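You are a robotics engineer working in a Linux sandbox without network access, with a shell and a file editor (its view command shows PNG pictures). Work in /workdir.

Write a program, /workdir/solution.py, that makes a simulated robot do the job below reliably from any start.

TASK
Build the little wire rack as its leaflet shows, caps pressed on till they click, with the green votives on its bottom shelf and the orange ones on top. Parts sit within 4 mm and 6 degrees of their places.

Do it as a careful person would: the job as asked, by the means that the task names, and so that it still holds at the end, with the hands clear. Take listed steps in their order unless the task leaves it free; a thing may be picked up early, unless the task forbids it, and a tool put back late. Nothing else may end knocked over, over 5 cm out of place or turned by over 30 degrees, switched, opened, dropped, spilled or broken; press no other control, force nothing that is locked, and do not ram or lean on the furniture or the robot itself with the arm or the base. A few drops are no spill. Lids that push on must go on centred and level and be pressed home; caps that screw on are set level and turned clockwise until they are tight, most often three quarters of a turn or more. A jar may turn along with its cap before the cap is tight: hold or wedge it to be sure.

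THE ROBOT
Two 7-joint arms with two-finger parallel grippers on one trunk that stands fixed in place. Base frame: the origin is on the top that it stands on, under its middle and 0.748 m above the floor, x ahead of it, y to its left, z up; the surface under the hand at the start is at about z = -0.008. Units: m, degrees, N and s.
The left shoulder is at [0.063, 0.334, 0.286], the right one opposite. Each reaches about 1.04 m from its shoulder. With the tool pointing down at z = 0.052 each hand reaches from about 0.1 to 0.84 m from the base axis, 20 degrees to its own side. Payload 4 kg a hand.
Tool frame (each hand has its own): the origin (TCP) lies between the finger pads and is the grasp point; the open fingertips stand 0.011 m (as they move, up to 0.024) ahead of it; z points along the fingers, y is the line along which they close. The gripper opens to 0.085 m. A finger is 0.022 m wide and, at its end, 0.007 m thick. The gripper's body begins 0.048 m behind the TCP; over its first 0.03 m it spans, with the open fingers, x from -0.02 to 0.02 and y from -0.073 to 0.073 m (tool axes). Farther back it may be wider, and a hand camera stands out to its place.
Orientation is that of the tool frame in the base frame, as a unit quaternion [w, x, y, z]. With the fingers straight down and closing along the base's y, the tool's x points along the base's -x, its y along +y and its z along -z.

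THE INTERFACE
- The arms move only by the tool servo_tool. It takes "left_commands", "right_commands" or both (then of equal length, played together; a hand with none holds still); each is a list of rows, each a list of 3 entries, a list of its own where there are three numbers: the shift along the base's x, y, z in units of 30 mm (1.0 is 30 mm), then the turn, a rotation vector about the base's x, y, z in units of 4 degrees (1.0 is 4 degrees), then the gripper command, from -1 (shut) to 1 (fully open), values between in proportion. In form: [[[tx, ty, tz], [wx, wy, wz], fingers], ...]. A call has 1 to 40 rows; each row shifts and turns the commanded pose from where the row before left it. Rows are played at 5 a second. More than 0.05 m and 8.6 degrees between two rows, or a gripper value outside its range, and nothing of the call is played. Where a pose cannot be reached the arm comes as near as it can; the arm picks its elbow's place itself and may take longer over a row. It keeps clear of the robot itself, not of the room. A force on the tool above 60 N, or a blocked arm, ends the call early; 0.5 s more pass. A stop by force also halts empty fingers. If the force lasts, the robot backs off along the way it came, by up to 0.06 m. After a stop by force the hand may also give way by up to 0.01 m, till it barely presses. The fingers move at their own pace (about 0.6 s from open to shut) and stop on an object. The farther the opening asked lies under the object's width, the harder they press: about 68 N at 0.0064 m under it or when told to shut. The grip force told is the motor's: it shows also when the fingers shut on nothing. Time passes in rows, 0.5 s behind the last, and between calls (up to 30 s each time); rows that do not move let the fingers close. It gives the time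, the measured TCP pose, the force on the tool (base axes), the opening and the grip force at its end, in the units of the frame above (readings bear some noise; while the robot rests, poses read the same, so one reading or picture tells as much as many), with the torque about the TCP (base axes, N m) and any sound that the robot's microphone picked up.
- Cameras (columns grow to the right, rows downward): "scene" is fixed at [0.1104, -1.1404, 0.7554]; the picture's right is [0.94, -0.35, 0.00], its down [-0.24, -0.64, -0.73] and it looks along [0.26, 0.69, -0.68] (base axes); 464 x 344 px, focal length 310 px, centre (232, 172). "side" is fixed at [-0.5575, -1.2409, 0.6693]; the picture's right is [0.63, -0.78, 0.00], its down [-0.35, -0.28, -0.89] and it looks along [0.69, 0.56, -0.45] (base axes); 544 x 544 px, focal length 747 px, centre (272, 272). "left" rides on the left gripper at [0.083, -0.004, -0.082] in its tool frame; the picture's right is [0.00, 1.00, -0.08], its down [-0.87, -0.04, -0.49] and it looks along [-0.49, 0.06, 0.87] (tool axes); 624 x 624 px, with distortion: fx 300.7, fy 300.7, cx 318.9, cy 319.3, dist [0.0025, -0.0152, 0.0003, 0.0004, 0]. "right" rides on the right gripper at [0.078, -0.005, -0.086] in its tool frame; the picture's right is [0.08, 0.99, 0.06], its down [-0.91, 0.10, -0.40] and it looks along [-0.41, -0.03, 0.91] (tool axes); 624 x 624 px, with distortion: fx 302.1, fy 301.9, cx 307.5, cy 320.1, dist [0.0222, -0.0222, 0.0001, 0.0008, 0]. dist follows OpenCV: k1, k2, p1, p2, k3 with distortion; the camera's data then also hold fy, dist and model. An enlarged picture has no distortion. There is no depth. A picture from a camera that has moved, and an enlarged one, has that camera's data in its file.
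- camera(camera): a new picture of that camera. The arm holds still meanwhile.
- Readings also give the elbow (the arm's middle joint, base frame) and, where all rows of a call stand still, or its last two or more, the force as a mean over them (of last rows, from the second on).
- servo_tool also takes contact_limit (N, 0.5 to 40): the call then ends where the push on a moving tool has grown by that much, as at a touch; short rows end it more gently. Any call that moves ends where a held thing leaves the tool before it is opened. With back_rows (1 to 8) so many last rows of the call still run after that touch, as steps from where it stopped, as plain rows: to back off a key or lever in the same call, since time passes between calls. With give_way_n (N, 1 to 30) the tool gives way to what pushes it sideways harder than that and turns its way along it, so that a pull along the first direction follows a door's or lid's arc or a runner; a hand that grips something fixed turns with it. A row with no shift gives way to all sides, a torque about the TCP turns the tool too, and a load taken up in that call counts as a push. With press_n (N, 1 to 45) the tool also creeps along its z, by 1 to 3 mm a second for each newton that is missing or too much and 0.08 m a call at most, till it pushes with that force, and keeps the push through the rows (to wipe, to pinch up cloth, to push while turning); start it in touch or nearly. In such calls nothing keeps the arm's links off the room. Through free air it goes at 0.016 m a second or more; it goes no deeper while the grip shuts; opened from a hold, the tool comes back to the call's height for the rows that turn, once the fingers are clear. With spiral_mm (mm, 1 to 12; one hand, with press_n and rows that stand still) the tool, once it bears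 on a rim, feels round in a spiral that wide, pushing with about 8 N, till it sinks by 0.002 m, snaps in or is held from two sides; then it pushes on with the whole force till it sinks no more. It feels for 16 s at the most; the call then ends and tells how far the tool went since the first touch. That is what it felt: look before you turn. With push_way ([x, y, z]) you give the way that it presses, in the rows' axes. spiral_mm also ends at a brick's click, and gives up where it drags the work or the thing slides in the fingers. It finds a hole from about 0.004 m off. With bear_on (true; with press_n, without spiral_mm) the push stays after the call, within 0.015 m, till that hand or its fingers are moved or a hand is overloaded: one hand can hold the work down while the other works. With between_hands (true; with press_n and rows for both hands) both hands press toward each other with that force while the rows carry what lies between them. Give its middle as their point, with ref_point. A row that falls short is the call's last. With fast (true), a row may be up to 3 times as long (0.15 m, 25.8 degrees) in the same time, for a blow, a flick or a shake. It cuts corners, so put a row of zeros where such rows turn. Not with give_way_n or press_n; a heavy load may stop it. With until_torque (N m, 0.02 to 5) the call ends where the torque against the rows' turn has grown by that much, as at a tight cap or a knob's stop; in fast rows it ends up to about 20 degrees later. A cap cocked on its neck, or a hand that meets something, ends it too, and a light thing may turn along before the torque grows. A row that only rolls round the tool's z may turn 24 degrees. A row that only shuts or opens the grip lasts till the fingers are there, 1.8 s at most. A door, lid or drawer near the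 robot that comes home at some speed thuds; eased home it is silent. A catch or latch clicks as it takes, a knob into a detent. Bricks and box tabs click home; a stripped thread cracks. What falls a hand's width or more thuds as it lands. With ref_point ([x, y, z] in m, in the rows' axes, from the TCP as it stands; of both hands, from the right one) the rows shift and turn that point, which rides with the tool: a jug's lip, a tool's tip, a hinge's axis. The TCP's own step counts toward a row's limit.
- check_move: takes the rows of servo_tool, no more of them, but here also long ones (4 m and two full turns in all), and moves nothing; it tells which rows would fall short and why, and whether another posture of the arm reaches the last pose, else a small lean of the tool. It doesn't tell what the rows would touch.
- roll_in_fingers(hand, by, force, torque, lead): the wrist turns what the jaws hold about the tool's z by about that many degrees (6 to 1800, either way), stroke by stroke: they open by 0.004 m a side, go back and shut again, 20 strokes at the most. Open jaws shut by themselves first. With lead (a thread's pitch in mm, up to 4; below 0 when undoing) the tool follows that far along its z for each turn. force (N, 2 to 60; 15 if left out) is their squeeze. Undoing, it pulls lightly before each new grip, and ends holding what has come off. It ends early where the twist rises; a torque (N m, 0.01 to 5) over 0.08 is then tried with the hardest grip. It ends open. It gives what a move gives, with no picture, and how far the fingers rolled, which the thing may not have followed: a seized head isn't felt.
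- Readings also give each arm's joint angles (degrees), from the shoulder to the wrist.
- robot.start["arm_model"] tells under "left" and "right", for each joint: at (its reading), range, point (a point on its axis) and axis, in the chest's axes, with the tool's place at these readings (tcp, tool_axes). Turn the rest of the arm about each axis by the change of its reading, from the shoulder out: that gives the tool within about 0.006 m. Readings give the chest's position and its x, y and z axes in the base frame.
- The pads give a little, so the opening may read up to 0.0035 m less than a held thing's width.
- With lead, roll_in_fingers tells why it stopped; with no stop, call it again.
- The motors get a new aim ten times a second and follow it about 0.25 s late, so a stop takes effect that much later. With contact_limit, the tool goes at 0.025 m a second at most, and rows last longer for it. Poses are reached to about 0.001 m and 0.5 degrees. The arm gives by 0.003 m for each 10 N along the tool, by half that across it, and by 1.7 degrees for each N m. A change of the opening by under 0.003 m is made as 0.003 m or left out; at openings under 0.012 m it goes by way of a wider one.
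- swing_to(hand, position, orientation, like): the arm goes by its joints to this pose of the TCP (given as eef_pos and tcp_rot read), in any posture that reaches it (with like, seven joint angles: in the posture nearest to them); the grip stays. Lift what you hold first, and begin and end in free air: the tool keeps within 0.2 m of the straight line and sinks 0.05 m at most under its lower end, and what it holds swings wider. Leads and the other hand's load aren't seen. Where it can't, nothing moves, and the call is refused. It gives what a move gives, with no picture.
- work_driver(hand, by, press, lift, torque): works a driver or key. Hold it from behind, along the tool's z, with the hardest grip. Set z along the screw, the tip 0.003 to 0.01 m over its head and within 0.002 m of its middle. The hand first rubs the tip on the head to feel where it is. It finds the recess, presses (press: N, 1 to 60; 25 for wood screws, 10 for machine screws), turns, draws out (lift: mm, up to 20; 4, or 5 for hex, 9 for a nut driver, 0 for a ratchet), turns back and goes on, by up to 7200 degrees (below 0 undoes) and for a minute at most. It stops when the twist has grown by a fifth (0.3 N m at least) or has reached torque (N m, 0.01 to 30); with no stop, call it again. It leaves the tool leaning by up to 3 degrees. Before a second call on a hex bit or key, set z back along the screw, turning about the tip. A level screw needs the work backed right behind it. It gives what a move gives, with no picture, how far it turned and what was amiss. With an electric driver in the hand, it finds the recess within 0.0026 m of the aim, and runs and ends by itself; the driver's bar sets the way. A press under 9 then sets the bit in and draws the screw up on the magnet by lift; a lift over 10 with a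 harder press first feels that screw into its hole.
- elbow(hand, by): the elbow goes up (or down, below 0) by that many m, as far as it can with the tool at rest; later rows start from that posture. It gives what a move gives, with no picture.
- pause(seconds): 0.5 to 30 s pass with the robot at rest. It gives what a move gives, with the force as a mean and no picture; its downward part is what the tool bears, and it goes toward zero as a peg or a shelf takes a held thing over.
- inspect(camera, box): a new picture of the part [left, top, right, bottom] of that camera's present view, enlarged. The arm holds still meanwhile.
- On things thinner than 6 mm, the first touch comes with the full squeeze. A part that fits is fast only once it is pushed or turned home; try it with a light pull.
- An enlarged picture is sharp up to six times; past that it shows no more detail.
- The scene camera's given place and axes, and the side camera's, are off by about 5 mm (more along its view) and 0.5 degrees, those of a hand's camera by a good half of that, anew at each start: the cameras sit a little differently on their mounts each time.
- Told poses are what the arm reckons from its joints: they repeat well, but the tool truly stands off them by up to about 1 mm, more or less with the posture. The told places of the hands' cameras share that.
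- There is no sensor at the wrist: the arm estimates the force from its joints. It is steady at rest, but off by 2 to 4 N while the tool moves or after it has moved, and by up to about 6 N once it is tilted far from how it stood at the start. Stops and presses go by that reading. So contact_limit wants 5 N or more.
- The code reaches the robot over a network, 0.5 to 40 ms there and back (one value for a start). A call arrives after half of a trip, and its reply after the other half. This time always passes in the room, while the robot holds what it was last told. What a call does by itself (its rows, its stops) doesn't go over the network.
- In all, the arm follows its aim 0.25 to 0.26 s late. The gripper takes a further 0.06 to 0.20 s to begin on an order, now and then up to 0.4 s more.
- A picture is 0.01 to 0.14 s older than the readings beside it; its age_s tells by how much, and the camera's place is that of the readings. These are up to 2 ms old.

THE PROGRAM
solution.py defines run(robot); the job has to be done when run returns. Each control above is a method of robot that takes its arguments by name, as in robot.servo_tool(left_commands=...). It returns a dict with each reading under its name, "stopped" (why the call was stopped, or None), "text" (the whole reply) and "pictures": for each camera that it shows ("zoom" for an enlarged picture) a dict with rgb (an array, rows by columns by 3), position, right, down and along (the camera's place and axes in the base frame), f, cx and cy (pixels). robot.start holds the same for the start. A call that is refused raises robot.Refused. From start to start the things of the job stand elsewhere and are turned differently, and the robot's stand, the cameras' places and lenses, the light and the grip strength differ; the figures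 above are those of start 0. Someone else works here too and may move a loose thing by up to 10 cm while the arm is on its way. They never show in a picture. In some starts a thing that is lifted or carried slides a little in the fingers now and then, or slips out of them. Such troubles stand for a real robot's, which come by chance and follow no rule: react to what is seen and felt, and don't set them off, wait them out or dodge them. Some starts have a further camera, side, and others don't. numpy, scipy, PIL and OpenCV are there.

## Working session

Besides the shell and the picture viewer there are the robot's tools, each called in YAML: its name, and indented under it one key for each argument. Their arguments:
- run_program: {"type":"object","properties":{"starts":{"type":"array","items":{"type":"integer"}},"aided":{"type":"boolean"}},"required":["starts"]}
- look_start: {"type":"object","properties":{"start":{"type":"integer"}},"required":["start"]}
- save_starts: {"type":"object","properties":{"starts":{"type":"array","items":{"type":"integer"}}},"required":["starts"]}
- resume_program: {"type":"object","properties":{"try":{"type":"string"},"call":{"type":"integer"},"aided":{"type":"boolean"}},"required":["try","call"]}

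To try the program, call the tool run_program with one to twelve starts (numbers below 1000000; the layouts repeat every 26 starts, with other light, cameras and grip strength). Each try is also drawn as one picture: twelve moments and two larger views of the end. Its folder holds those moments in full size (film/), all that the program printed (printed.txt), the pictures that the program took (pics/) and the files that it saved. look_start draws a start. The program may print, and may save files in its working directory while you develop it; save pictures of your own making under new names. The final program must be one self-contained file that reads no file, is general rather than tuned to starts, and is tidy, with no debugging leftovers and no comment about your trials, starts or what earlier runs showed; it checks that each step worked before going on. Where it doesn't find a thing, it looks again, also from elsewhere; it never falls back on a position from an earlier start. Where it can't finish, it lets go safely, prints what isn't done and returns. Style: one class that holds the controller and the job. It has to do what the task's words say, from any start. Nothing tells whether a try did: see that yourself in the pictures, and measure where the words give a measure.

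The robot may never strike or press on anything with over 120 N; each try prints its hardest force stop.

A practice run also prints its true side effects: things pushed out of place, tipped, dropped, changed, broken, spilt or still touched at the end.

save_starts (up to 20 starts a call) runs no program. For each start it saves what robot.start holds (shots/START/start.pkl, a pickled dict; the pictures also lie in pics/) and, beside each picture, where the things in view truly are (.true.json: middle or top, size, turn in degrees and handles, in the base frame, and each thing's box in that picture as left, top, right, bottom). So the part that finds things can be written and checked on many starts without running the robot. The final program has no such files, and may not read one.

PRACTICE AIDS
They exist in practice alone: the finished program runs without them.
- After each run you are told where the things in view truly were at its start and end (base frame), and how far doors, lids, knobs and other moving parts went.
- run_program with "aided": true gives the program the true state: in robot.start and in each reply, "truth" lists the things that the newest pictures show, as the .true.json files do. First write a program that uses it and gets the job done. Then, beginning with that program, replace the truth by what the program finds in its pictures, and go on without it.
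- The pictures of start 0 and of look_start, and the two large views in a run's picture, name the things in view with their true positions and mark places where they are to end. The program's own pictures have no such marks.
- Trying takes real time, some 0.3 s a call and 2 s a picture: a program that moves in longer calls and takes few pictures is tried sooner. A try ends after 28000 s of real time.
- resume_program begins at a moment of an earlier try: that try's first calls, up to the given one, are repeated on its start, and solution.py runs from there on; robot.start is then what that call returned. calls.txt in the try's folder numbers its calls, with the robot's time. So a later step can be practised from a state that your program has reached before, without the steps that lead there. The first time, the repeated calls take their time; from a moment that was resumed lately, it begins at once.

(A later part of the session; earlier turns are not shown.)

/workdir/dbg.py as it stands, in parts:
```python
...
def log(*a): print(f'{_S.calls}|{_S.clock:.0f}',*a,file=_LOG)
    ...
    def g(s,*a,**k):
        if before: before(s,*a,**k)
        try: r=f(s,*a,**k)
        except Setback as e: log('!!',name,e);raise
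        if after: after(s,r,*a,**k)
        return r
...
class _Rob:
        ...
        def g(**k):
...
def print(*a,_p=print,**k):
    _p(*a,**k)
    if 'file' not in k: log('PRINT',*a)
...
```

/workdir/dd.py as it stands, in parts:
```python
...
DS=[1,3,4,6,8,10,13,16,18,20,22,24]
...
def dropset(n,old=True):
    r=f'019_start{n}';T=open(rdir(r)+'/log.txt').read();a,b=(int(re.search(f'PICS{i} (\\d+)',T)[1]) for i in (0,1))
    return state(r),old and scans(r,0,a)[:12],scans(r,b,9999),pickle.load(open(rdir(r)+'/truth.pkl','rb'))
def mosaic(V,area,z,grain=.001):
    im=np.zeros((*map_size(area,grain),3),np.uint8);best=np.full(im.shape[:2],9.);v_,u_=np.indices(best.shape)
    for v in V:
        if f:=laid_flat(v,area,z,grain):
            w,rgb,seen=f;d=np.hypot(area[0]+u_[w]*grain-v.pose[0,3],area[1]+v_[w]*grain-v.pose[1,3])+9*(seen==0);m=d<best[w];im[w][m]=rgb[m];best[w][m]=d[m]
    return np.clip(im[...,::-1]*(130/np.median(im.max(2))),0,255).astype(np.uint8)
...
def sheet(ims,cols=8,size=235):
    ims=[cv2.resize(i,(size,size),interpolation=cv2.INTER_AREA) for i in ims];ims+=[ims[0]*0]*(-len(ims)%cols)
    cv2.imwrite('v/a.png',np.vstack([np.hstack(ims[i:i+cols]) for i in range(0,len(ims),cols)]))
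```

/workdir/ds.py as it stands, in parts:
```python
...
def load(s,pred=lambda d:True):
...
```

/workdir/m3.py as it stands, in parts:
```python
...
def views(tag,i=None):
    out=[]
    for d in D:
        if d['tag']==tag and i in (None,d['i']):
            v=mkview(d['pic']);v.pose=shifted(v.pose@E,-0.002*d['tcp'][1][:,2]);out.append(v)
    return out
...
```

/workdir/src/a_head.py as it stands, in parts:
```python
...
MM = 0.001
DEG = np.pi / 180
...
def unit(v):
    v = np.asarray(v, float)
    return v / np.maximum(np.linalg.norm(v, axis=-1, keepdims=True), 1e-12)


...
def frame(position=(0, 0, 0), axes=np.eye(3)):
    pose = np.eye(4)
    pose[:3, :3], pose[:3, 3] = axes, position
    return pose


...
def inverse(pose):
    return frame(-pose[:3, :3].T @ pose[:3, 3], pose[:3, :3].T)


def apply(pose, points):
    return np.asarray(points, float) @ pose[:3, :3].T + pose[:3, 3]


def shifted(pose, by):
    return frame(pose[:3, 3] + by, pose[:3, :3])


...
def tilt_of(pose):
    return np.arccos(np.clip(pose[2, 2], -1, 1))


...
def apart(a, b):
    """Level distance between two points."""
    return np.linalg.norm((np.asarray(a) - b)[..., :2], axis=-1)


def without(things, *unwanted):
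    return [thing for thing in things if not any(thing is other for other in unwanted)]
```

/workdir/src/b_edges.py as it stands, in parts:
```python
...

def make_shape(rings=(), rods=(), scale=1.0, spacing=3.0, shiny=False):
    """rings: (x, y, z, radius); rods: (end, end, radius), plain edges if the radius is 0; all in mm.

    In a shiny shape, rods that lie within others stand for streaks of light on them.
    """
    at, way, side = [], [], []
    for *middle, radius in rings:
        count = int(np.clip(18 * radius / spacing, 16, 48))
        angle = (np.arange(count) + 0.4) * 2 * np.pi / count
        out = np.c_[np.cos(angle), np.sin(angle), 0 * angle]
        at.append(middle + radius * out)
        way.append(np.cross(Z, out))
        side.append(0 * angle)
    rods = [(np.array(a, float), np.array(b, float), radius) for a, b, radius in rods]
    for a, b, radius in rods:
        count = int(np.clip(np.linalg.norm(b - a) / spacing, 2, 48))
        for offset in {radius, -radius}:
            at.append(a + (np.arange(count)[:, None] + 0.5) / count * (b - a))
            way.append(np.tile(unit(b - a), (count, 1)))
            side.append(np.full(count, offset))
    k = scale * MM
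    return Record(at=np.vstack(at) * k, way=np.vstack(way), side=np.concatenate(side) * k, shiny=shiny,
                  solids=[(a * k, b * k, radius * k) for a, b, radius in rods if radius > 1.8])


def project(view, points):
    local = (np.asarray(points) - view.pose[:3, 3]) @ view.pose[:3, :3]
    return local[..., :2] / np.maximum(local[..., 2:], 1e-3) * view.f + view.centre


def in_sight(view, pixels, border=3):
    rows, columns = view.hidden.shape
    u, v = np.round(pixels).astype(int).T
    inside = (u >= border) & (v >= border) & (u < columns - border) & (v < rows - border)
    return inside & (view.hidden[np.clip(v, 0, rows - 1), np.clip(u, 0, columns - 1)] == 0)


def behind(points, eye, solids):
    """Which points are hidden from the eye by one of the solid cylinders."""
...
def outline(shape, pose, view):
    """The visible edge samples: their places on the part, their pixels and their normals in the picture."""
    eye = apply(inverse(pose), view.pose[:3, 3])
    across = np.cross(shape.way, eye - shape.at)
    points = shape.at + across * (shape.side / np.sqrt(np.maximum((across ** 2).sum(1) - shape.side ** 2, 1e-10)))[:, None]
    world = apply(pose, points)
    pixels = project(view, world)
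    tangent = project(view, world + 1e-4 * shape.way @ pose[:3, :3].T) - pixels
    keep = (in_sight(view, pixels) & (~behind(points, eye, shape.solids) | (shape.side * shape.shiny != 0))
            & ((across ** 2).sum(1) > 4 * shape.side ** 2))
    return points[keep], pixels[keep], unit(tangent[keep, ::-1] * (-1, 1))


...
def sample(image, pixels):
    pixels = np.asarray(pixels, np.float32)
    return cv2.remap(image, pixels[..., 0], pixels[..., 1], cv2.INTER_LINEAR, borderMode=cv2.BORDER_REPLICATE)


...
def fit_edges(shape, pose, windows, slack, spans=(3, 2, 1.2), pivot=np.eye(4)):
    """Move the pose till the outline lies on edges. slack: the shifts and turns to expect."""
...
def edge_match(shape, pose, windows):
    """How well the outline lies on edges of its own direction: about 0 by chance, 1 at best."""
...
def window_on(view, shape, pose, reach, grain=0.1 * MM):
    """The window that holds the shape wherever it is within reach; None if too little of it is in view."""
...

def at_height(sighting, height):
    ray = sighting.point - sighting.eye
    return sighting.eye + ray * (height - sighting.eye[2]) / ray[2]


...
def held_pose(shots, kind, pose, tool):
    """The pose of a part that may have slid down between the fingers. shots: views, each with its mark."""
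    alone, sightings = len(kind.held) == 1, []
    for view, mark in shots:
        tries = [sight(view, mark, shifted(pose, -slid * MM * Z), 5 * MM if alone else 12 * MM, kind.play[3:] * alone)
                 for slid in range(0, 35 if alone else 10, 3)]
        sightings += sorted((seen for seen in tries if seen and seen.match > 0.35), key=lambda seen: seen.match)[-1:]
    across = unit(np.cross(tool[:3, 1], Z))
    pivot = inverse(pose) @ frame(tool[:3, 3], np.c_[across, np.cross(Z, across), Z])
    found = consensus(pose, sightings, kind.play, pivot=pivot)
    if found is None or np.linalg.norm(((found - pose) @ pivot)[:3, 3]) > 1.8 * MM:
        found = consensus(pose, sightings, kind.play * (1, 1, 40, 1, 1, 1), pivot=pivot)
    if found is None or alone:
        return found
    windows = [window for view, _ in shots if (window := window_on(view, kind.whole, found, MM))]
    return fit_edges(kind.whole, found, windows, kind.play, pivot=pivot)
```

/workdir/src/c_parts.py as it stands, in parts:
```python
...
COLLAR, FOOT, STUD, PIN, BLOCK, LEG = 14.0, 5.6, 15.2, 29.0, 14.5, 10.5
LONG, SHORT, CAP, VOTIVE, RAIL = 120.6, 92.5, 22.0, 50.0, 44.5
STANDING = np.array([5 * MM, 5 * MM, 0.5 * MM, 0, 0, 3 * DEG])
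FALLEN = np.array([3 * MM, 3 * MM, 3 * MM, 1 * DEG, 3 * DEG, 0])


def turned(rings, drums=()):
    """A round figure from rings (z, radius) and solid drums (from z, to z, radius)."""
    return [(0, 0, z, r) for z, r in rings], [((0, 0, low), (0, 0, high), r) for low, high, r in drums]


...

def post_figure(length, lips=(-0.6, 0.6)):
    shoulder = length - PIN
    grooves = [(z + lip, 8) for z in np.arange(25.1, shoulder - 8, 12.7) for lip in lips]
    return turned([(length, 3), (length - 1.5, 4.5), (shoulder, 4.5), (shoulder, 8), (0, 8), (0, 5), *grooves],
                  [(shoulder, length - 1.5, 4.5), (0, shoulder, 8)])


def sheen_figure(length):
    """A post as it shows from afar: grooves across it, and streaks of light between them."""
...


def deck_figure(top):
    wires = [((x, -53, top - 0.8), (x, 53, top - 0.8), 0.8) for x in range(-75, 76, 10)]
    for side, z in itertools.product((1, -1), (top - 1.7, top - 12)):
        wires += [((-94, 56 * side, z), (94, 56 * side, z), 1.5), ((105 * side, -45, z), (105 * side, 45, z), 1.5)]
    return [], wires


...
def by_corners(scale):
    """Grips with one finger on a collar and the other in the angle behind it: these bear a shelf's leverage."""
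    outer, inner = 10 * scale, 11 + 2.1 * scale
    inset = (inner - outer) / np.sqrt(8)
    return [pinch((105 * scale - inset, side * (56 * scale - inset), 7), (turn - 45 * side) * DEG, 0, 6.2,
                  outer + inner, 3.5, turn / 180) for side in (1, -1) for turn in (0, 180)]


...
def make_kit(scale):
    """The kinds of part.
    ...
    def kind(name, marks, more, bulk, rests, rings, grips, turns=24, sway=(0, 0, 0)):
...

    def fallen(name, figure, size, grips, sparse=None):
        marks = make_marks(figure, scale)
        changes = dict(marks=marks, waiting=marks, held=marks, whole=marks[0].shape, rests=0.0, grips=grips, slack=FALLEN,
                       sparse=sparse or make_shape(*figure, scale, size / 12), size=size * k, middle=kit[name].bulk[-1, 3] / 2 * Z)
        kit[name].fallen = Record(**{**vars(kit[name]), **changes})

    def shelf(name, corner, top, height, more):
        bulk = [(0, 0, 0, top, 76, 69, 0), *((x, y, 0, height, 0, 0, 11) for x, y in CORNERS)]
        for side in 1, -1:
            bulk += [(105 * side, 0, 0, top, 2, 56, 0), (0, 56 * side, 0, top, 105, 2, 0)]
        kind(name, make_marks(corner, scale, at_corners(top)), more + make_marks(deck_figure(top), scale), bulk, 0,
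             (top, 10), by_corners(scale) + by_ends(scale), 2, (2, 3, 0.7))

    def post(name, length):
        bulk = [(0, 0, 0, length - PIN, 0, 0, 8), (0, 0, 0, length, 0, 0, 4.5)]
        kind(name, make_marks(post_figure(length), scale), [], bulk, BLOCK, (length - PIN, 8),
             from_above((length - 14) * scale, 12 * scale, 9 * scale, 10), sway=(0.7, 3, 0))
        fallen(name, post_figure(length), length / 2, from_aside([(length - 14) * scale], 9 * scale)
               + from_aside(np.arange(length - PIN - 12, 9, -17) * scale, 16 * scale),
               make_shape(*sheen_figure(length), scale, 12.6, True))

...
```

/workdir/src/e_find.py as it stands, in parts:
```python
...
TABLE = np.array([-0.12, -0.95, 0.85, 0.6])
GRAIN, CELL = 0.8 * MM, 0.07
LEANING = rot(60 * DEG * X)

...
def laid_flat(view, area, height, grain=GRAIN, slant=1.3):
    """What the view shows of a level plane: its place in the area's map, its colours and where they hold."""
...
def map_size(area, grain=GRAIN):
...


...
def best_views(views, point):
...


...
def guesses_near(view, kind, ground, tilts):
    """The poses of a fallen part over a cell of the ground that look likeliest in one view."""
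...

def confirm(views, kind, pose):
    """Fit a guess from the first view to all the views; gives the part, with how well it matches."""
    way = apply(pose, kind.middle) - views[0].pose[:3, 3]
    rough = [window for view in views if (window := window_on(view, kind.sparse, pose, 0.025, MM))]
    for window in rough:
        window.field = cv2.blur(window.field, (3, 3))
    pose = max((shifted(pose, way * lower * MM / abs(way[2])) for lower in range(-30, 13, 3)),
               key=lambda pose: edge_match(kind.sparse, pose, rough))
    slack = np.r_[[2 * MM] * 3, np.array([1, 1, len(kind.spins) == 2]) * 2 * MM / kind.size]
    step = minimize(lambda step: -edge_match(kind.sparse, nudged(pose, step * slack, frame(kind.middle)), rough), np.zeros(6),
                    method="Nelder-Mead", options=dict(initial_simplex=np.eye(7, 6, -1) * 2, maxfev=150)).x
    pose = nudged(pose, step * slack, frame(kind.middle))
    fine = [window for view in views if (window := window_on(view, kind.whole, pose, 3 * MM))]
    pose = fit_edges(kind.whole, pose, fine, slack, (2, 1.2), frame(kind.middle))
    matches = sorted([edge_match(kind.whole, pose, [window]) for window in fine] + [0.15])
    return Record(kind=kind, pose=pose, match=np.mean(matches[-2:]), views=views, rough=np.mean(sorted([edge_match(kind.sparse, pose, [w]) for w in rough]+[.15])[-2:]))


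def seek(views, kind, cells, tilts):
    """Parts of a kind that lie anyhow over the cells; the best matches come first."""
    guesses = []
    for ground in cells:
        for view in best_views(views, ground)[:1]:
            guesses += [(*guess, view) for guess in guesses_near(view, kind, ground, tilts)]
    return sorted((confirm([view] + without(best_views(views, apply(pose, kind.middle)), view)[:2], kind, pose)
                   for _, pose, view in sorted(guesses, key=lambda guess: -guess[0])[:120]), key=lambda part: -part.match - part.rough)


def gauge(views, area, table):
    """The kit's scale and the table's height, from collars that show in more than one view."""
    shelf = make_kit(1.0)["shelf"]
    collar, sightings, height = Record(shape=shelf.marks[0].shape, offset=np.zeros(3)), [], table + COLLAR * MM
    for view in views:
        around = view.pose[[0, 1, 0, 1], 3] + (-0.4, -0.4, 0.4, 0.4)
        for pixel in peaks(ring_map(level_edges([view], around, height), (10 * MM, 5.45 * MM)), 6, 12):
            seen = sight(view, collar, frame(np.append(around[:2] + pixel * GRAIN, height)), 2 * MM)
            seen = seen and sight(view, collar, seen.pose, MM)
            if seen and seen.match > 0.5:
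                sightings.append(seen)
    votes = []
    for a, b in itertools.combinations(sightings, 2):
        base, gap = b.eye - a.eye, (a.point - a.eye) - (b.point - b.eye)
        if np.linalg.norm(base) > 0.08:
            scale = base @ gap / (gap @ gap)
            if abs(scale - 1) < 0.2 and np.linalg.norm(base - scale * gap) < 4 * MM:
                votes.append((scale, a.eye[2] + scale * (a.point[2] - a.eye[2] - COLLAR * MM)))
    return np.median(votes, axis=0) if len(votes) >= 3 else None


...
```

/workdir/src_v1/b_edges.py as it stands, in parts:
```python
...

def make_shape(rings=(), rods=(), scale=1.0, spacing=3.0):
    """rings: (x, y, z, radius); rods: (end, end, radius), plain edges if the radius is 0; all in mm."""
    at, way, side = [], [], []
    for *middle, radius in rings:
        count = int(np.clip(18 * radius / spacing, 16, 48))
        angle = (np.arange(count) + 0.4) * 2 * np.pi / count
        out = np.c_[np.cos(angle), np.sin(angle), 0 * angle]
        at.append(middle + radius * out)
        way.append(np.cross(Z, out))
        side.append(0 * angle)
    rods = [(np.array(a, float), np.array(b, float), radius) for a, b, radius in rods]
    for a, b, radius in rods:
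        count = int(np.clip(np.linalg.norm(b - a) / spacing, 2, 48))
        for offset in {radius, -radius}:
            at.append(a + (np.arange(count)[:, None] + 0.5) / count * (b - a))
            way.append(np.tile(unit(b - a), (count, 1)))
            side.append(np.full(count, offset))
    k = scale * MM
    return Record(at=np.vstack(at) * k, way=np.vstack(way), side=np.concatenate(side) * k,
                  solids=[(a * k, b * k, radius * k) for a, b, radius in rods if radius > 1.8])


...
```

View /workdir/v/a.png

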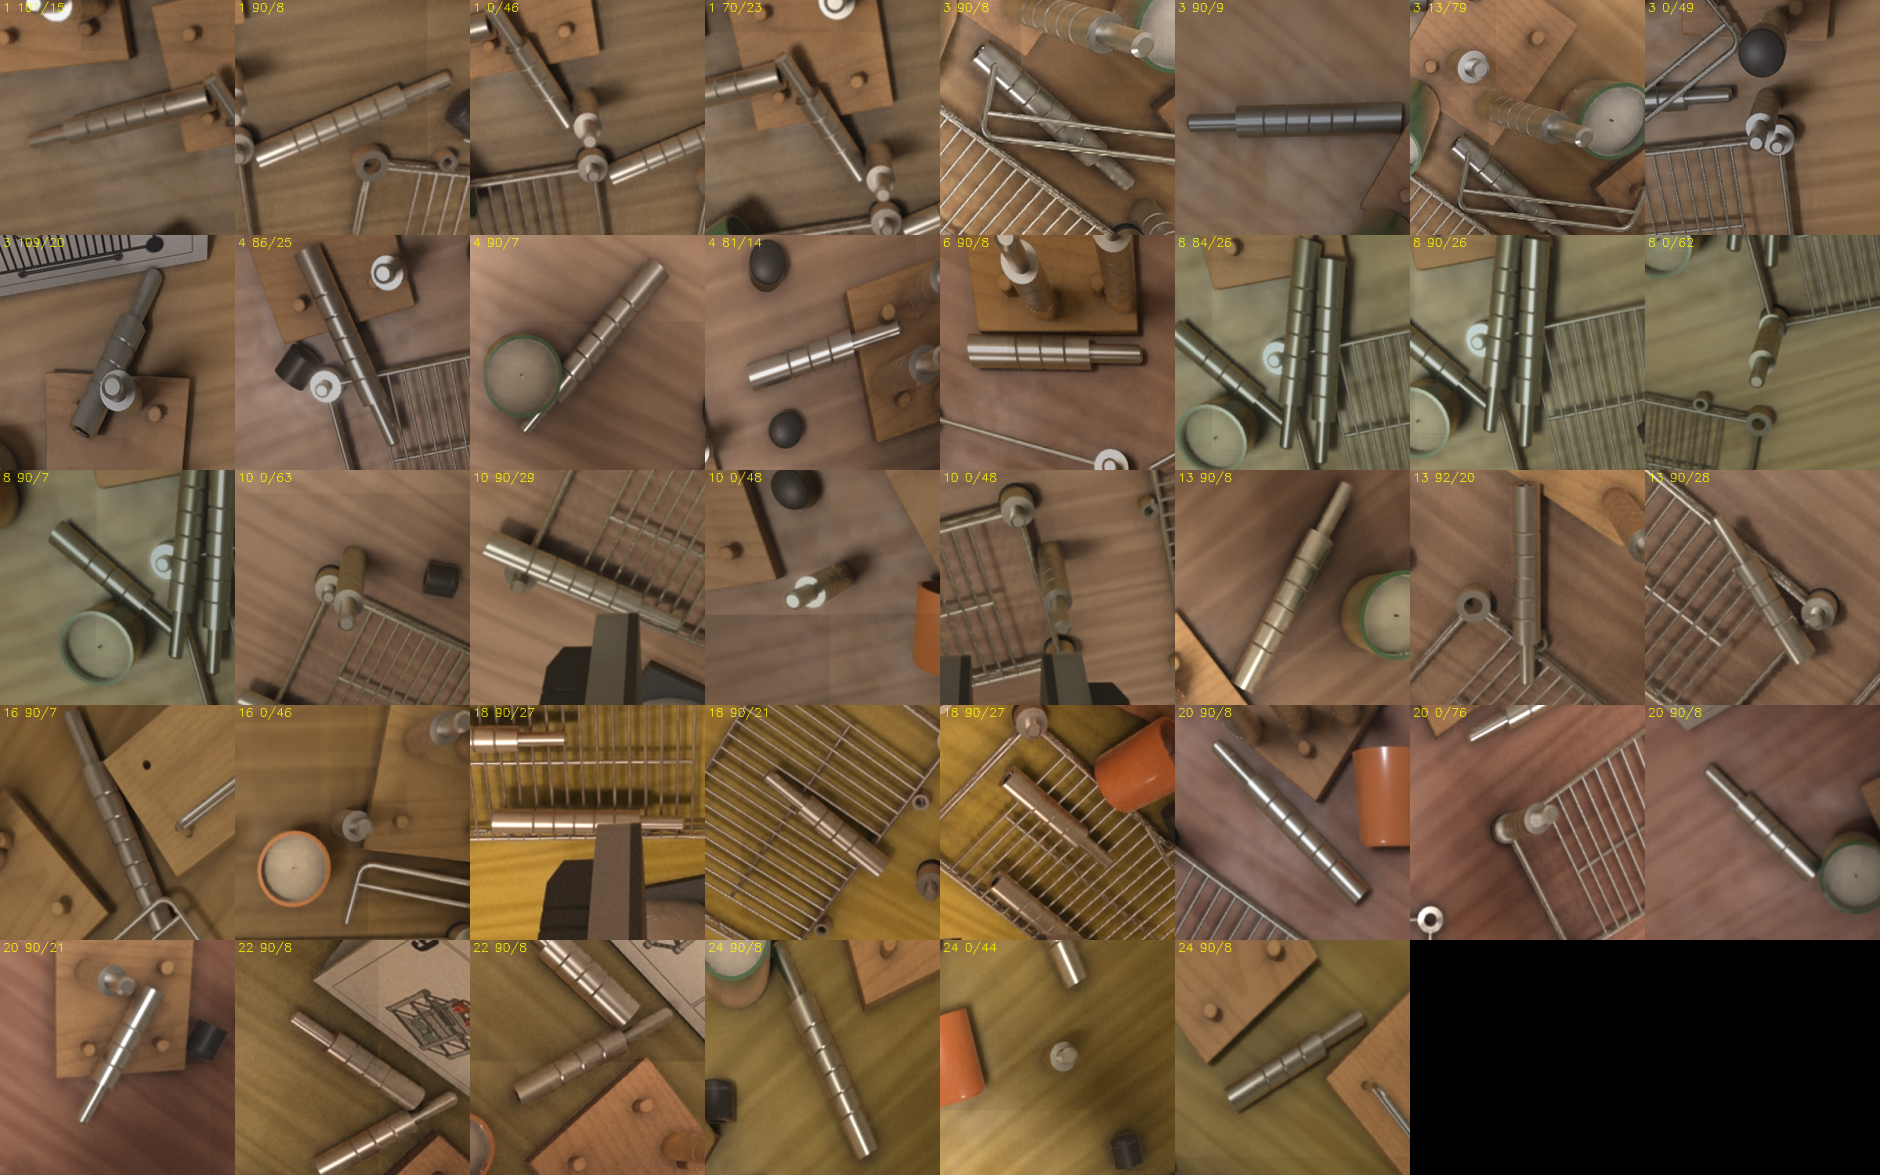

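```bash
cd /workdir && python - <<'E'
def sub(f,a,b):
    s=open(f).read();assert s.count(a)==1,(f,a,s.count(a));open(f,'w').write(s.replace(a,b))
sub('src/c_parts.py',"outer + inner, 3.5, turn / 180)","outer + inner, min(39 * scale - 31.5, 7), turn / 180)")
sub('src/b_edges.py',"for slid in range(0, 35 if alone else 10, 3)]","for slid in range(-6, 35 if alone else 10, 3)]")
E
cat > sub.py <<'E'
def sub(f,a,b):
    f='/workdir/'+f;s=open(f).read();assert s.count(a)==1,(f,a,s.count(a));open(f,'w').write(s.replace(a,b))
def between(f,a,b,new):
    f='/workdir/'+f;s=open(f).read();assert s.count(a)==1,(f,a,s.count(a));i=s.index(a);j=s.index(b,i+1);open(f,'w').write(s[:i]+new+s[j:])
E
cat > d4.py <<'E'
from dd import *
cv2.setNumThreads(1)
def clear(x,floor): return x*x/(x*x+floor*floor)
def bars(view,length,scale,point,half=.09,count=3):
    """ends of lying posts as one view shows them on a level plane"""
    area=point[[0,1,0,1]]+(-half,-half,half,half);f=laid_flat(view,area,point[2])
    if not f: return []
    tone=np.zeros(map_size(area),np.float32);ok=tone.copy();tone[f[0]]=np.log(f[1].mean(2)+16);ok[f[0]]=f[2];c=(len(tone)-1)/2
    marks=np.r_[0,np.arange(25.1,length-PIN-8,12.7),length-PIN,length]
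    best=np.zeros_like(tone);ways=np.zeros((*tone.shape,2),np.float32);found=[]
    for yaw in np.arange(0,180,2.):
        W=cv2.getRotationMatrix2D((c,c),yaw,1);T=cv2.warpAffine(tone,W,tone.shape[::-1]);O=cv2.warpAffine(ok,W,tone.shape[::-1])
        C=cv2.blur(T,(1,9));A=clear(cv2.morphologyEx(C,cv2.MORPH_GRADIENT,np.ones((1,3))),.07)*O
        D=cv2.dilate(clear(cv2.morphologyEx(C,cv2.MORPH_BLACKHAT,np.ones((1,5))),.05),np.ones((1,3)))*O
        B=cv2.blur(clear(cv2.Sobel(cv2.blur(T,(11,1)),-1,0,1,scale=.125),.05),(1,15))*O
        for st in np.r_[STRETCH,-STRETCH]:
            z=np.arange(-105,106)*.8/scale/st+length/2;d=abs(z[:,None]-marks);inside=(z>0)&(z<length);n=lambda m:(m/m.sum())[None]
            ends=d[:,[0,-2,-1]].min(1)<1;gro=d[:,1:-2].min(1)<.9;quiet=inside&(d.min(1)>2.5);out=~inside&(d.min(1)<12)
            F=lambda I,k:cv2.filter2D(I,-1,k)
            S=F(A,.5*n(ends)-n(quiet))+F(D,.6*n(gro))+F(B,.7*n(inside)-.3*n(out))
            _,top,_,p=cv2.minMaxLoc(S);E=np.array(p)+np.outer((-.5,.5),(length*scale*st/.8,0))
            found.append((top,np.c_[area[:2]+((E-W[:,2])@W[:,:2])*GRAIN,[point[2]]*2]))
    return sorted(found,key=lambda g:-g[0])
STRETCH=np.arange(.82,1.15,.03)
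if __name__=='__main__':
  for n in map(int,sys.argv[1:]):
    S,_,V,T=dropset(n,0);ims=[]
    for t in T:
        c=np.array(t['centre'])
        if 'post' not in t['name'] or t.get('tilt',0)<50: continue
        L=LONG if 'long' in t['name'] else SHORT;o=[];t0=time.time()
        for i,v in enumerate(best_views(V,c)[:3]):
            top,E=bars(v,L,S.scale,c)[0];w=E[1]-E[0];o.append('%.2f e%.0f h%.0f'%(top,apart(E.mean(0),c)/MM,np.arctan2(w[1],w[0])/DEG))
        print(n,t['name'][0],t['tilt'],' | '.join(o),flush=True)
E
(python d4.py 1 3 4 6 8 10 > /tmp/a.txt & python d4.py 13 16 18 20 22 24 > /tmp/b.txt; wait); cat /tmp/a.txt /tmp/b.txt
```

```text
1 l 101 1.12 e4 h92 | 1.24 e2 h96 | 0.76 e36 h-90
1 l 90 1.33 e1 h-72 | 1.42 e4 h-74 | 0.52 e24 h102
1 s 70 1.25 e68 h-92 | 1.15 e70 h94 | 0.81 e72 h88
3 l 90 0.90 e18 h90 | 1.22 e2 h-94 | 0.62 e88 h-72
3 l 90 1.34 e2 h126 | 1.28 e2 h122 | 0.70 e2 h126
3 s 109 1.08 e91 h4 | 0.98 e4 h-30 | 1.00 e2 h-44
4 l 86 1.26 e2 h-172 | 1.32 e1 h-170 | 1.30 e5 h-170
4 l 90 1.08 e2 h172 | 1.27 e2 h170 | 1.10 e2 h166
4 s 81 1.41 e1 h-88 | 1.26 e3 h-94 | 1.34 e3 h-90
6 s 90 1.50 e1 h-62 | 1.13 e3 h-66 | 1.10 e2 h-60
8 l 84 1.38 e2 h160 | 1.41 e20 h168 | 1.27 e3 h162
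8 l 90 1.38 e20 h162 | 1.43 e2 h168 | 1.27 e17 h162
8 s 90 1.33 e62 h164 | 1.29 e79 h166 | 1.27 e54 h160
10 l 90 0.97 e7 h-78 | 1.19 e4 h-86 | 0.92 e6 h-80
13 l 90 1.28 e3 h-64 | 1.45 e2 h-64 | 1.42 e2 h-66
13 l 92 0.87 e5 h-144 | 0.97 e6 h-140 | 0.82 e7 h38
13 s 90 1.12 e3 h60 | 1.27 e6 h60 | 1.13 e9 h64
16 l 90 1.11 e5 h-30 | 1.39 e4 h-28 | 1.37 e5 h-32
18 l 90 1.07 e89 h-108 | 1.11 e4 h-102
18 s 90 1.35 e2 h74 | 1.00 e6 h72 | 1.13 e6 h70
18 s 90 0.98 e12 h88 | 1.43 e1 h-102 | 1.17 e67 h-110
20 l 90 1.35 e1 h78 | 1.27 e1 h78 | 1.20 e2 h76
20 s 90 1.36 e1 h10 | 1.16 e4 h14 | 1.30 e2 h10
20 s 90 1.29 e2 h-170 | 1.24 e4 h-168 | 0.81 e5 h-172
22 s 90 1.38 e53 h-24 | 1.39 e2 h88 | 1.36 e52 h-26
22 s 90 1.35 e51 h88 | 1.36 e1 h-26 | 1.43 e1 h-30
24 l 90 1.29 e2 h-8 | 1.30 e2 h-8 | 1.25 e1 h-8
24 s 90 1.25 e2 h-28 | 1.43 e1 h-26 | 1.43 e1 h-24
```

```bash
cd /workdir && python - <<'E'
from sub import *
sub('src/b_edges.py','''def make_shape(rings=(), rods=(), scale=1.0, spacing=3.0, shiny=False):
    """rings: (x, y, z, radius); rods: (end, end, radius), plain edges if the radius is 0; all in mm.

    In a shiny shape, rods that lie within others stand for streaks of light on them.
    """
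''','''def make_shape(rings=(), rods=(), scale=1.0, spacing=3.0):
    """rings: (x, y, z, radius); rods: (end, end, radius), plain edges if the radius is 0; all in mm."""
''')
sub('src/b_edges.py'," * k, shiny=shiny,"," * k,")
sub('src/b_edges.py','''    keep = (in_sight(view, pixels) & (~behind(points, eye, shape.solids) | (shape.side * shape.shiny != 0))
            & ((across ** 2).sum(1) > 4 * shape.side ** 2))
''','''    keep = in_sight(view, pixels) & ~behind(points, eye, shape.solids) & ((across ** 2).sum(1) > 4 * shape.side ** 2)
''')
between('src/c_parts.py','def post_figure','def deck_figure','''def grooves(length):
    return np.arange(25.1, length - PIN - 8, 12.7)


def post_figure(length):
    shoulder, lips = length - PIN, [(z + lip, 8) for z in grooves(length) for lip in (-0.6, 0.6)]
    return turned([(length, 3), (length - 1.5, 4.5), (shoulder, 4.5), (shoulder, 8), (0, 8), (0, 5), *lips],
                  [(shoulder, length - 1.5, 4.5), (0, shoulder, 8)])


''')
between('src/c_parts.py','    def fallen(name','    def shelf(name','''    def fallen(name, figure, size, grips):
        changes = dict(held=[], rests=0.0, grips=grips, whole=make_shape(*figure, scale, 1.5), size=size * k,
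                       sparse=make_shape(*figure, scale, size / 12), middle=kit[name].bulk[-1, 3] / 2 * Z)
        kit[name].fallen = Record(**{**vars(kit[name]), **changes})

''')
sub('src/c_parts.py',''' * scale, 16 * scale),
               make_shape(*sheen_figure(length), scale, 12.6, True))''',''' * scale, 16 * scale))''')
sub('src/c_parts.py','FALLEN = np.array([3 * MM, 3 * MM, 3 * MM, 1 * DEG, 3 * DEG, 0])\n','')
between('src/e_find.py','def confirm','def gauge','''def confirm(views, kind, pose):
    """Fit a guess from the first view to all the views; gives the part, with how well it matches."""
    way = apply(pose, kind.middle) - views[0].pose[:3, 3]
    rough = [window for view in views if (window := window_on(view, kind.sparse, pose, 0.025, MM))]
    pose = max((shifted(pose, way * lower * MM / abs(way[2])) for lower in range(-30, 13, 2)),
               key=lambda pose: edge_match(kind.sparse, pose, rough))
    slack = np.array([5 * MM] * 3 + [10 * DEG, 10 * DEG, 10 * DEG * (len(kind.spins) == 2)])
    pose = fit_edges(kind.sparse, pose, rough, slack, (3, 3, 2, 1.2), frame(kind.middle))
    fine = [window for view in views if (window := window_on(view, kind.whole, pose, 3 * MM))]
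    pose = fit_edges(kind.whole, pose, fine, slack, (2, 1.2), frame(kind.middle))
    matches = sorted([edge_match(kind.whole, pose, [window]) for window in fine] + [0.15])
    return Record(kind=kind, pose=pose, match=np.mean(matches[-2:]))


def seek(views, kind, area, height, tilts):
    """Parts of a kind that lie in the area, at about that height and about one of these tilts."""
    guesses = []
    for x, y in itertools.product(np.arange(*area[::2], CELL), np.arange(*area[1::2], CELL)):
        ground = np.array([x + CELL / 2, y + CELL / 2, height])
        guesses += [(*guess, view) for view in best_views(views, ground)[:1] for guess in guesses_near(view, kind, ground, tilts)]
    return [confirm([view] + without(best_views(views, apply(pose, kind.middle)), view)[:2], kind, pose)
            for _, pose, view in sorted(guesses, key=lambda guess: -guess[0])[:60]]


def saturated(contrast, floor):
    return contrast ** 2 / (contrast ** 2 + floor ** 2)


def post_signs(tone, seen):
    """What tells a post that lies along the rows of a map: steps and dark lines across it, and streaks along it."""
    band = cv2.blur(tone, (1, 9))
    steps = saturated(cv2.morphologyEx(band, cv2.MORPH_GRADIENT, np.ones((1, 3))), 0.07)
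    lines = cv2.dilate(saturated(cv2.morphologyEx(band, cv2.MORPH_BLACKHAT, np.ones((1, 5))), 0.05), np.ones((1, 3)))
    streaks = cv2.blur(saturated(cv2.Sobel(cv2.blur(tone, (11, 1)), -1, 0, 1), 0.4), (1, 15))
    return [(sign * seen)[::2] for sign in (steps, lines, streaks)]


def post_pattern(length, stretch):
    """The weights of these signs along a post that looks that much longer than its length (mm)."""
    z = np.arange(-105, 106) * GRAIN / MM / stretch + length / 2
    to_end, to_groove = (abs(z[:, None] - marks).min(1) for marks in ((0, length - PIN, length), grooves(length)))
    on = (z > 0) & (z < length)
    ends, lines, smooth, beyond, on = (part[None] / part.sum() for part in (
        to_end < 1, to_groove < 0.9, on & (to_end > 2.5) & (to_groove > 2.5), ~on & (to_end < 12), on))
    return 0.25 * ends - 0.5 * smooth, 0.3 * lines, 0.35 * on - 0.15 * beyond


def post_guesses(view, length, scale, area, height):
    """Lying posts as one view shows them on a level plane: sightings of the heel and the tip of each."""
    if not (flat := laid_flat(view, area, height, slant=0.85)):
        return []
    (rows, columns), rgb, seen = flat
    tone, size, guesses = np.log(rgb.mean(2, np.float32) + 16), int(np.hypot(*seen.shape)), []
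    patterns = [(stretch, post_pattern(length, stretch)) for stretch in np.outer((scale, -scale), np.arange(0.82, 1.15, 0.03)).flat]
    for degrees in range(0, 180, 3):
        warp = cv2.getRotationMatrix2D((0, 0), degrees, 1)
        warp[:, 2] = (size - warp[:, :2] @ seen.shape[::-1]) / 2
        signs = post_signs(*(cv2.warpAffine(image, warp, (size, size)) for image in (tone, seen)))
        for stretch, pattern in patterns:
            _, match, _, pixel = cv2.minMaxLoc(sum(cv2.filter2D(sign, -1, weights) for sign, weights in zip(signs, pattern)))
            ends = (pixel + np.outer((-0.5, 0.5), (length * stretch * MM / GRAIN, 0))) * (1, 2)
            ends = area[:2] + ((ends - warp[:, 2]) @ warp[:, :2] + (columns.start, rows.start)) * GRAIN
            guesses.append([Record(point=np.append(end, height), eye=view.pose[:3, 3], offset=z * scale * MM * Z, match=match)
                            for end, z in zip(ends, (0, length))])
    return sorted(guesses, key=lambda ends: -ends[0].match)[:20]


''')
E
cat > d5.py <<'E'
from dd import *
cv2.setNumThreads(1)
for n in map(int,sys.argv[1:]):
    S,_,V,T=dropset(n,0);out=[]
    for t in T:
        c=np.array(t['centre'])
        if 'post' not in t['name'] or t.get('tilt',0)<50: continue
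        L=LONG if 'long' in t['name'] else SHORT;t0=time.time()
        G=[post_guesses(v,L,S.scale,c[[0,1,0,1]]+np.array([-1,-1,1,1])*(L/2+22)*MM,S.table+.015) for v in V];out.append((t,G))
    t0=time.time();post_guesses(V[5],LONG,S.scale,TABLE,S.table+.015);print(n,time.time()-t0)
    pickle.dump((S.scale,S.table,out),open(f'/tmp/pg{n}.pkl','wb'))
E
(python d5.py 1 3 4 6 8 10 > /tmp/a.txt & python d5.py 13 16 18 20 22 24 > /tmp/b.txt; wait); cat /tmp/a.txt /tmp/b.txt | paste -s
```

```text
Still running in the background as job /tmp/bash_jobs.1000/fd123058e0cf (pid 7368).
```

```bash
kill -- -$(cat /tmp/bash_jobs.1000/fd123058e0cf/pid); cd /workdir && python - <<'E'
from sub import *
between('src/e_find.py','    return [(sign * seen)[::2]','def gauge','''    return cv2.merge([sign * seen for sign in (steps, lines, streaks)])


def post_pattern(length, stretch):
    """The weights of these signs along a post that looks that much longer than its length (mm)."""
    z = ALONG * GRAIN / MM / stretch + length / 2
    to_end, to_groove = (abs(z[:, None] - marks).min(1) for marks in ((0, length - PIN, length), grooves(length)))
    on = (z > 0) & (z < length)
    ends, lines, smooth, beyond, on = (part / part.sum() for part in (
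        to_end < 1, to_groove < 0.9, on & (to_end > 2.5) & (to_groove > 2.5), ~on & (to_end < 12), on))
    return np.c_[0.25 * ends - 0.5 * smooth, 0.3 * lines, 0.35 * on - 0.15 * beyond].ravel()


def post_guesses(view, length, scale, area, height):
    """Lying posts as one view shows them on a level plane: sightings of the heel and the tip of each."""
    if not (flat := laid_flat(view, area, height, slant=0.85)):
        return []
    (rows, columns), rgb, seen = flat
    tone, size, guesses = np.log(rgb.mean(2, np.float32) + 16), int(np.hypot(*seen.shape)) + 80, []
    stretches = np.outer((scale, -scale), np.arange(0.82, 1.15, 0.02)).ravel()
    patterns = np.float32([post_pattern(length, stretch) for stretch in stretches])
    for degrees in range(0, 180, 2):
        warp = cv2.getRotationMatrix2D((0, 0), degrees, 1)
        warp[:, 2] = (size - warp[:, :2] @ seen.shape[::-1]) / 2
        signs = post_signs(*(cv2.warpAffine(image, warp, (size, size)) for image in (tone, seen)))
        rough = cv2.blur(cv2.transform(signs, np.array([(-1.0, 2.0, 1.0)])), (int(length), 1))
        v, u = np.divmod(np.argpartition(rough, -5000, axis=None)[-5000:], size)
        scores = signs[v[:, None], (u[:, None] + ALONG) % size].reshape(len(v), -1) @ patterns.T
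        _, match, _, (pattern, best) = cv2.minMaxLoc(scores)
        ends = (u[best], v[best]) + np.outer((-0.5, 0.5), (length * stretches[pattern] * MM / GRAIN, 0))
        ends = area[:2] + ((ends - warp[:, 2]) @ warp[:, :2] + (columns.start, rows.start)) * GRAIN
        guesses.append([Record(point=np.append(end, height), eye=view.pose[:3, 3], offset=z * scale * MM * Z, match=match)
                        for end, z in zip(ends, (0, length))])
    return sorted(guesses, key=lambda ends: -ends[0].match)[:20]


''')
sub('src/e_find.py','LEANING = ','ALONG = np.arange(-105, 106)\nLEANING = ')
E
export OMP_NUM_THREADS=1 OPENBLAS_NUM_THREADS=1; time timeout 200 python -m cProfile -s tottime d5.py 6 | head -20
```

```text
6 9.494440793991089
         932813 function calls (914974 primitive calls) in 29.744 seconds

   Ordered by: internal time

   ncalls  tottime  percall  cumtime  percall filename:lineno(function)
       13   15.472    1.190   26.706    2.054 e_find.py:236(post_guesses)
      810    6.281    0.008    6.281    0.008 {method 'argpartition' of 'numpy.ndarray' objects}
     1764    2.821    0.002    2.821    0.002 {warpAffine}
     3240    1.271    0.000    1.271    0.000 {blur}
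       72    0.837    0.012    0.837    0.012 {imread}
     1620    0.582    0.000    0.582    0.000 {morphologyEx}
     2430    0.466    0.000    0.466    0.000 e_find.py:213(saturated)
      810    0.242    0.000    2.703    0.003 e_find.py:217(post_signs)
      810    0.231    0.000    0.231    0.000 {merge}
      810    0.139    0.000    0.139    0.000 {transform}
      810    0.126    0.000    0.126    0.000 {Sobel}
      810    0.098    0.000    0.098    0.000 {dilate}
      156    0.087    0.001    0.087    0.001 {method 'copy' of 'numpy.ndarray' objects}
    91/88    0.060    0.001    0.064    0.001 {built-in method _imp.create_dynamic}
real	0m29.901s
user	0m27.586s
sys	0m2.263s
```

```bash
cd /workdir && python - <<'E'
from sub import *
sub('src/e_find.py','''        v, u = np.divmod(np.argpartition(rough, -5000, axis=None)[-5000:], size)
        scores = signs[v[:, None], (u[:, None] + ALONG) % size].reshape(len(v), -1) @ patterns.T
''','''        v, u = 2 * np.array(np.divmod(np.argsort(rough[::2, ::2], axis=None)[-1500:], (size + 1) // 2))
        u, v = np.r_[u, u + 1], np.r_[v, v]
        scores = sample(signs, np.c_[u, v][:, None] + np.outer(ALONG, (1, 0))).reshape(len(v), -1) @ patterns.T
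''')
E
export OMP_NUM_THREADS=1 OPENBLAS_NUM_THREADS=1; time (python d5.py 1 3 4 6 8 10 > /tmp/a.txt & python d5.py 13 16 18 20 22 24 > /tmp/b.txt; wait); cat /tmp/a.txt /tmp/b.txt | paste -s
```

```text
1 5.190341234207153	3 6.288350582122803	4 5.857478380203247	6 5.216179132461548	8 5.51361608505249	10 5.795281648635864	13 5.3617613315582275	16 5.614609718322754	18 6.169390916824341	20 5.73736047744751	22 5.719230890274048	24 5.6044793128967285
real	3m36.311s
user	6m39.559s
sys	0m12.909s
```

```bash
cd /workdir && python - <<'E'
from sub import *
sub('src/b_edges.py','''def at_height(sighting, height):
    ray = sighting.point - sighting.eye
    return sighting.eye + ray * (height - sighting.eye[2]) / ray[2]
''','''def meeting(a, b):
    """The point where two lines of sight come nearest to each other, and their distance there."""
    rays = np.c_[a.point - a.eye, b.point - b.eye]
    points = np.c_[a.eye, b.eye] + rays * np.linalg.lstsq(rays * (1, -1), b.eye - a.eye, rcond=None)[0]
    return points.mean(1), np.linalg.norm(np.diff(points))
''')
sub('src/e_find.py','def gauge','''def paired_posts(guesses, kind):
    """The posts on which the guesses of two views agree."""
    for a, b in itertools.combinations(guesses, 2):
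        (heel, tip), gaps = zip(*map(meeting, a, b))
        if apart(a[0].eye, b[0].eye) > 0.08 and max(*gaps, abs(np.linalg.norm(tip - heel) - 2 * kind.size)) < 4 * MM:
            way, level = unit(tip - heel), unit(np.cross(Z, tip - heel))
            yield Record(kind=kind, pose=frame((heel + tip) / 2 - kind.size * way, np.c_[level, np.cross(way, level), way]),
                         match=(a[0].match + b[0].match) / 2)


def gauge''')
sub('src/e_find.py','''        guesses.append([Record(point=np.append(end, height), eye=view.pose[:3, 3], offset=z * scale * MM * Z, match=match)
                        for end, z in zip(ends, (0, length))])''','''        guesses.append([Record(point=np.append(end, height), eye=view.pose[:3, 3], match=match) for end in ends])''')
E
grep -n at_height src/*.py; cat > d6.py <<'E'
from dd import *
for n in DS:
    s,tb,out=pickle.load(open(f'/tmp/pg{n}.pkl','rb'));kit=make_kit(s)
    for t,G in out:
        k=kit[t['name']].fallen;P=sorted(paired_posts(sum(G,[]),k),key=lambda p:-p.match);c=np.array(t['centre'])
        print(n,t['name'][0],t['tilt'],[round(g[0][0].match,2) for g in G if g],*['%.2f %.0f %s'%(p.match,tilt_of(p.pose)/DEG,((apply(p.pose,k.middle)-c)/MM).round().astype(int)) for p in P[:2]])
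E
python d6.py
```

```text
1 l 101 [0.57, 0.37, 0.35, 0.32, 0.37, 0.62, 0.53, 0.0] 0.60 101 [1 4 8] 0.59 102 [1 4 8]
1 l 90 [0.65, 0.71, 0.72, 0.26, 0.27, 0.19, 0.0, 0.35] 0.72 93 [-2  2  6] 0.72 96 [-2  1  6]
1 s 70 [0.43, 0.52, 0.36, 0.28, 0.4, 0.31, 0.41, 0.43, 0.36] 0.47 70 [-2 -4  8] 0.47 71 [-3 -2  6]
3 l 90 [0.59, 0.31, 0.49, 0.29, 0.32, 0.43, 0.34, 0.14] 0.53 90 [0 2 4] 0.52 91 [2 1 5]
3 l 90 [0.58, 0.53, 0.64, 0.67, 0.23, 0.49, 0.65, 0.36] 0.66 95 [-2  1 -1] 0.66 99 [-2  1  2]
3 s 109 [0.49, 0.47, 0.32, 0.5, 0.49, 0.43, 0.42, 0.32] 0.49 105 [ 2 -2  6] 0.48 105 [ 2 -2  6]
4 l 86 [0.66, 0.56, 0.27, 0.25, 0.49, 0.63, 0.49, 0.7, 0.54, 0.0] 0.68 87 [0 1 2] 0.67 90 [0 1 2]
4 l 90 [0.68, 0.39, 0.48, 0.35, 0.56, 0.56, 0.29] 0.62 87 [0 0 5] 0.62 90 [0 0 5]
4 s 81 [0.73, 0.42, 0.52, 0.62, 0.66, 0.32, 0.35] 0.69 77 [-2  1  1] 0.69 81 [-2  0  2]
6 s 90 [0.42, 0.59, 0.55, 0.76, 0.34, 0.42, 0.57, 0.44] 0.67 91 [0 0 6] 0.67 91 [0 0 8]
8 l 84 [0.69, 0.62, 0.29, 0.37, 0.63, 0.41, 0.69, 0.62, 0.0] 0.66 87 [ 1 -1  7] 0.66 89 [-10 -15   7]
8 l 90 [0.68, 0.62, 0.36, 0.23, 0.38, 0.63, 0.43, 0.69, 0.61, 0.0] 0.66 89 [1 0 3] 0.66 87 [2 0 2]
8 s 90 [0.65, 0.68, 0.44, 0.64, 0.49, 0.52, 0.6, 0.22] 0.67 93 [ 23 -50   3] 0.65 91 [ 23 -51   3]
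10 l 90 [0.6, 0.0, 0.24, 0.52, 0.31, 0.35] 0.54 90 [4 1 6] 0.54 90 [3 1 7]
13 l 90 [0.37, 0.67, 0.71, 0.71, 0.29, 0.53, 0.65, 0.22] 0.71 99 [-1  0  4] 0.71 90 [-1  2  0]
13 l 92 [0.5, 0.25, 0.26, 0.43, 0.45, 0.58, 0.26] 0.53 92 [-3  1  6] 0.53 93 [-4  1  6]
13 s 90 [0.64, 0.22, 0.39, 0.59, 0.36, 0.6, 0.63] 0.61 90 [-3  1  8] 0.61 91 [-3  0  3]
16 l 90 [0.54, 0.54, 0.37, 0.66, 0.67, 0.5] 0.67 97 [-2  1  2] 0.67 93 [-2  1  5]
18 l 90 [0.49, 0.33, 0.26, 0.0, 0.25, 0.41, 0.32, 0.33] 0.36 86 [67 52  6] 0.14 73 [56 83 10]
18 s 90 [0.61, 0.38, 0.66, 0.61, 0.49] 0.64 92 [ 1 -2  5] 0.64 88 [ 2 -2  6]
18 s 90 [0.71, 0.35, 0.0, 0.25, 0.32, 0.49, 0.43, 0.45] 0.59 92 [ 0 -1  4] 0.58 91 [ 0 -1  5]
20 l 90 [0.38, 0.64, 0.62, 0.68, 0.33, 0.31, 0.63, 0.66] 0.67 90 [-1  1  2] 0.67 91 [-2  1  3]
20 s 90 [0.3, 0.62, 0.44, 0.7, 0.65, 0.66, 0.59] 0.68 95 [ 0  1 -1] 0.68 98 [ 0  1 -1]
20 s 90 [0.62, 0.31, 0.56, 0.33, 0.39, 0.64, 0.38, 0.25] 0.63 90 [-1  3  6] 0.63 96 [-1  3  3]
22 s 90 [0.7, 0.67, 0.71, 0.7, 0.72, 0.68, 0.0] 0.71 84 [-30 -44   6] 0.70 87 [-30 -43   3]
22 s 90 [0.72, 0.66, 0.71, 0.7, 0.63, 0.7, 0.0] 0.71 97 [ 1 -1  4] 0.71 93 [ 1 -3  7]
24 l 90 [0.23, 0.45, 0.58, 0.64, 0.58, 0.54, 0.65, 0.64] 0.65 90 [ 0 -1  6] 0.64 90 [ 0 -2  8]
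24 s 90 [0.68, 0.25, 0.65, 0.7, 0.63, 0.32, 0.71, 0.37] 0.70 90 [-1  0  3] 0.70 92 [-1  0  3]
```

```bash
cd /workdir && python - <<'E'
from sub import *
between('src/e_find.py','def paired_posts','def gauge','''def paired_posts(guesses, kind):
    """The lying posts on which guesses from several views agree. What these show is a post's upper side."""
    pairs = []
    for a, b in itertools.combinations(guesses, 2):
        ends, gaps = zip(*map(meeting, a, b))
        if apart(a[0].eye, b[0].eye) > 0.08 and max(*gaps, abs(np.linalg.norm(ends[1] - ends[0]) - 2 * kind.size)) < 4 * MM:
            pairs.append(((a[0].match + b[0].match) / 2, np.array(ends)))
    for match, ends in pairs:
        heel, tip = np.mean([other for score, other in pairs if score > 0.8 * match and apart(other, ends).max() < 7 * MM], axis=0)
        way, level = unit(tip - heel), unit(np.cross(Z, tip - heel))
        pose = frame((heel + tip) / 2 - kind.size * way - 5 * MM * Z, np.c_[level, np.cross(way, level), way])
        yield Record(kind=kind, pose=pose, match=match)


''')
sub('src/e_find.py','''    return sorted(guesses, key=lambda ends: -ends[0].match)[:20]''','''    return [ends for ends in sorted(guesses, key=lambda ends: -ends[0].match)[:20] if ends[0].match > 0.35]''')
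sub('d6.py','P[:2]','P[:1]');sub('d6.py','[round(g[0][0].match,2) for g in G if g],','');sub('d6.py','sum(G,[])','[g for g in sum(G,[]) if g[0].match>.35]')
E
python d6.py | paste - - -
cat > d7.py <<'E'
from dd import *
cv2.setNumThreads(1)
# caps: all black blobs
ims=[];C={}
for n in DS:
    S,_,V,T=dropset(n,0);im=mosaic(V,TABLE,S.table+.015).astype(np.float32);g=im.mean(2);m=cv2.morphologyEx((g<.62*cv2.medianBlur(g.astype(np.uint8),71)).astype(np.uint8),cv2.MORPH_OPEN,np.ones((7,7)))
    N,lab,st,ce=cv2.connectedComponentsWithStats(m);C[n]=[]
    for i in range(1,N):
        c=np.r_[TABLE[:2]+ce[i]*MM,S.table+.015]
        if not(200<st[i,4]<900 and st[i,2:4].max()<42) or c[0]<.12 or c[0]>.75 or not(B:=best_views(V,c)): continue
        v=B[0];p=project(v,c);h=.025*v.f/apply(inverse(v.pose),c)[2];s=75/h
        im=cv2.warpAffine(v.rgb,np.c_[s*np.eye(2),75-s*p],(150,150),flags=cv2.INTER_CUBIC)[...,::-1];im=np.clip(im*(170/np.median(im.max(2))),0,255).astype(np.uint8).copy()
        cv2.putText(im,f'{n}.{len(C[n])}',(3,14),0,.5,(0,255,255));ims.append(im);C[n].append(c)
sheet(ims,12,150);pickle.dump(C,open('caps.pkl','wb'))
E
python d7.py
```

```text
1 l 101 0.60 102 [1 3 2]	1 l 90 0.72 92 [-1  2 -1]	1 s 70 0.47 72 [-3 -3  1]
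3 l 90 0.53 88 [0 0 3]	3 l 90 0.66 89 [-1  0 -3]	3 s 109 0.49 105 [ 2 -2  0]
4 l 86 0.68 86 [ 0  1 -1]	4 l 90 0.62 86 [ 0  0 -2]	4 s 81 0.69 80 [-1  1  0]
6 s 90 0.67 91 [0 0 3]	8 l 84 0.66 83 [ 1 -2 -3]	8 l 90 0.66 90 [ 1  0 -2]
8 s 90 0.67 83 [ 24 -52   9]	10 l 90 0.54 90 [3 1 1]	13 l 90 0.71 92 [0 1 1]
13 l 92 0.53 90 [-3  2  1]	13 s 90 0.61 91 [-2  1  1]	16 l 90 0.67 94 [-1  1 -1]
18 l 90	18 s 90 0.64 91 [ 0 -2  0]	18 s 90 0.59 92 [ 0 -1 -1]
20 l 90 0.67 91 [-1  1 -1]	20 s 90 0.68 92 [ 0  1 -4]	20 s 90 0.63 87 [-1  3 -1]
22 s 90 0.71 91 [-29 -43  -1]	22 s 90 0.71 90 [ 1  0 -1]	24 l 90 0.65 90 [ 0 -1 -1]
24 s 90 0.70 92 [ 0  0 -2]		
```

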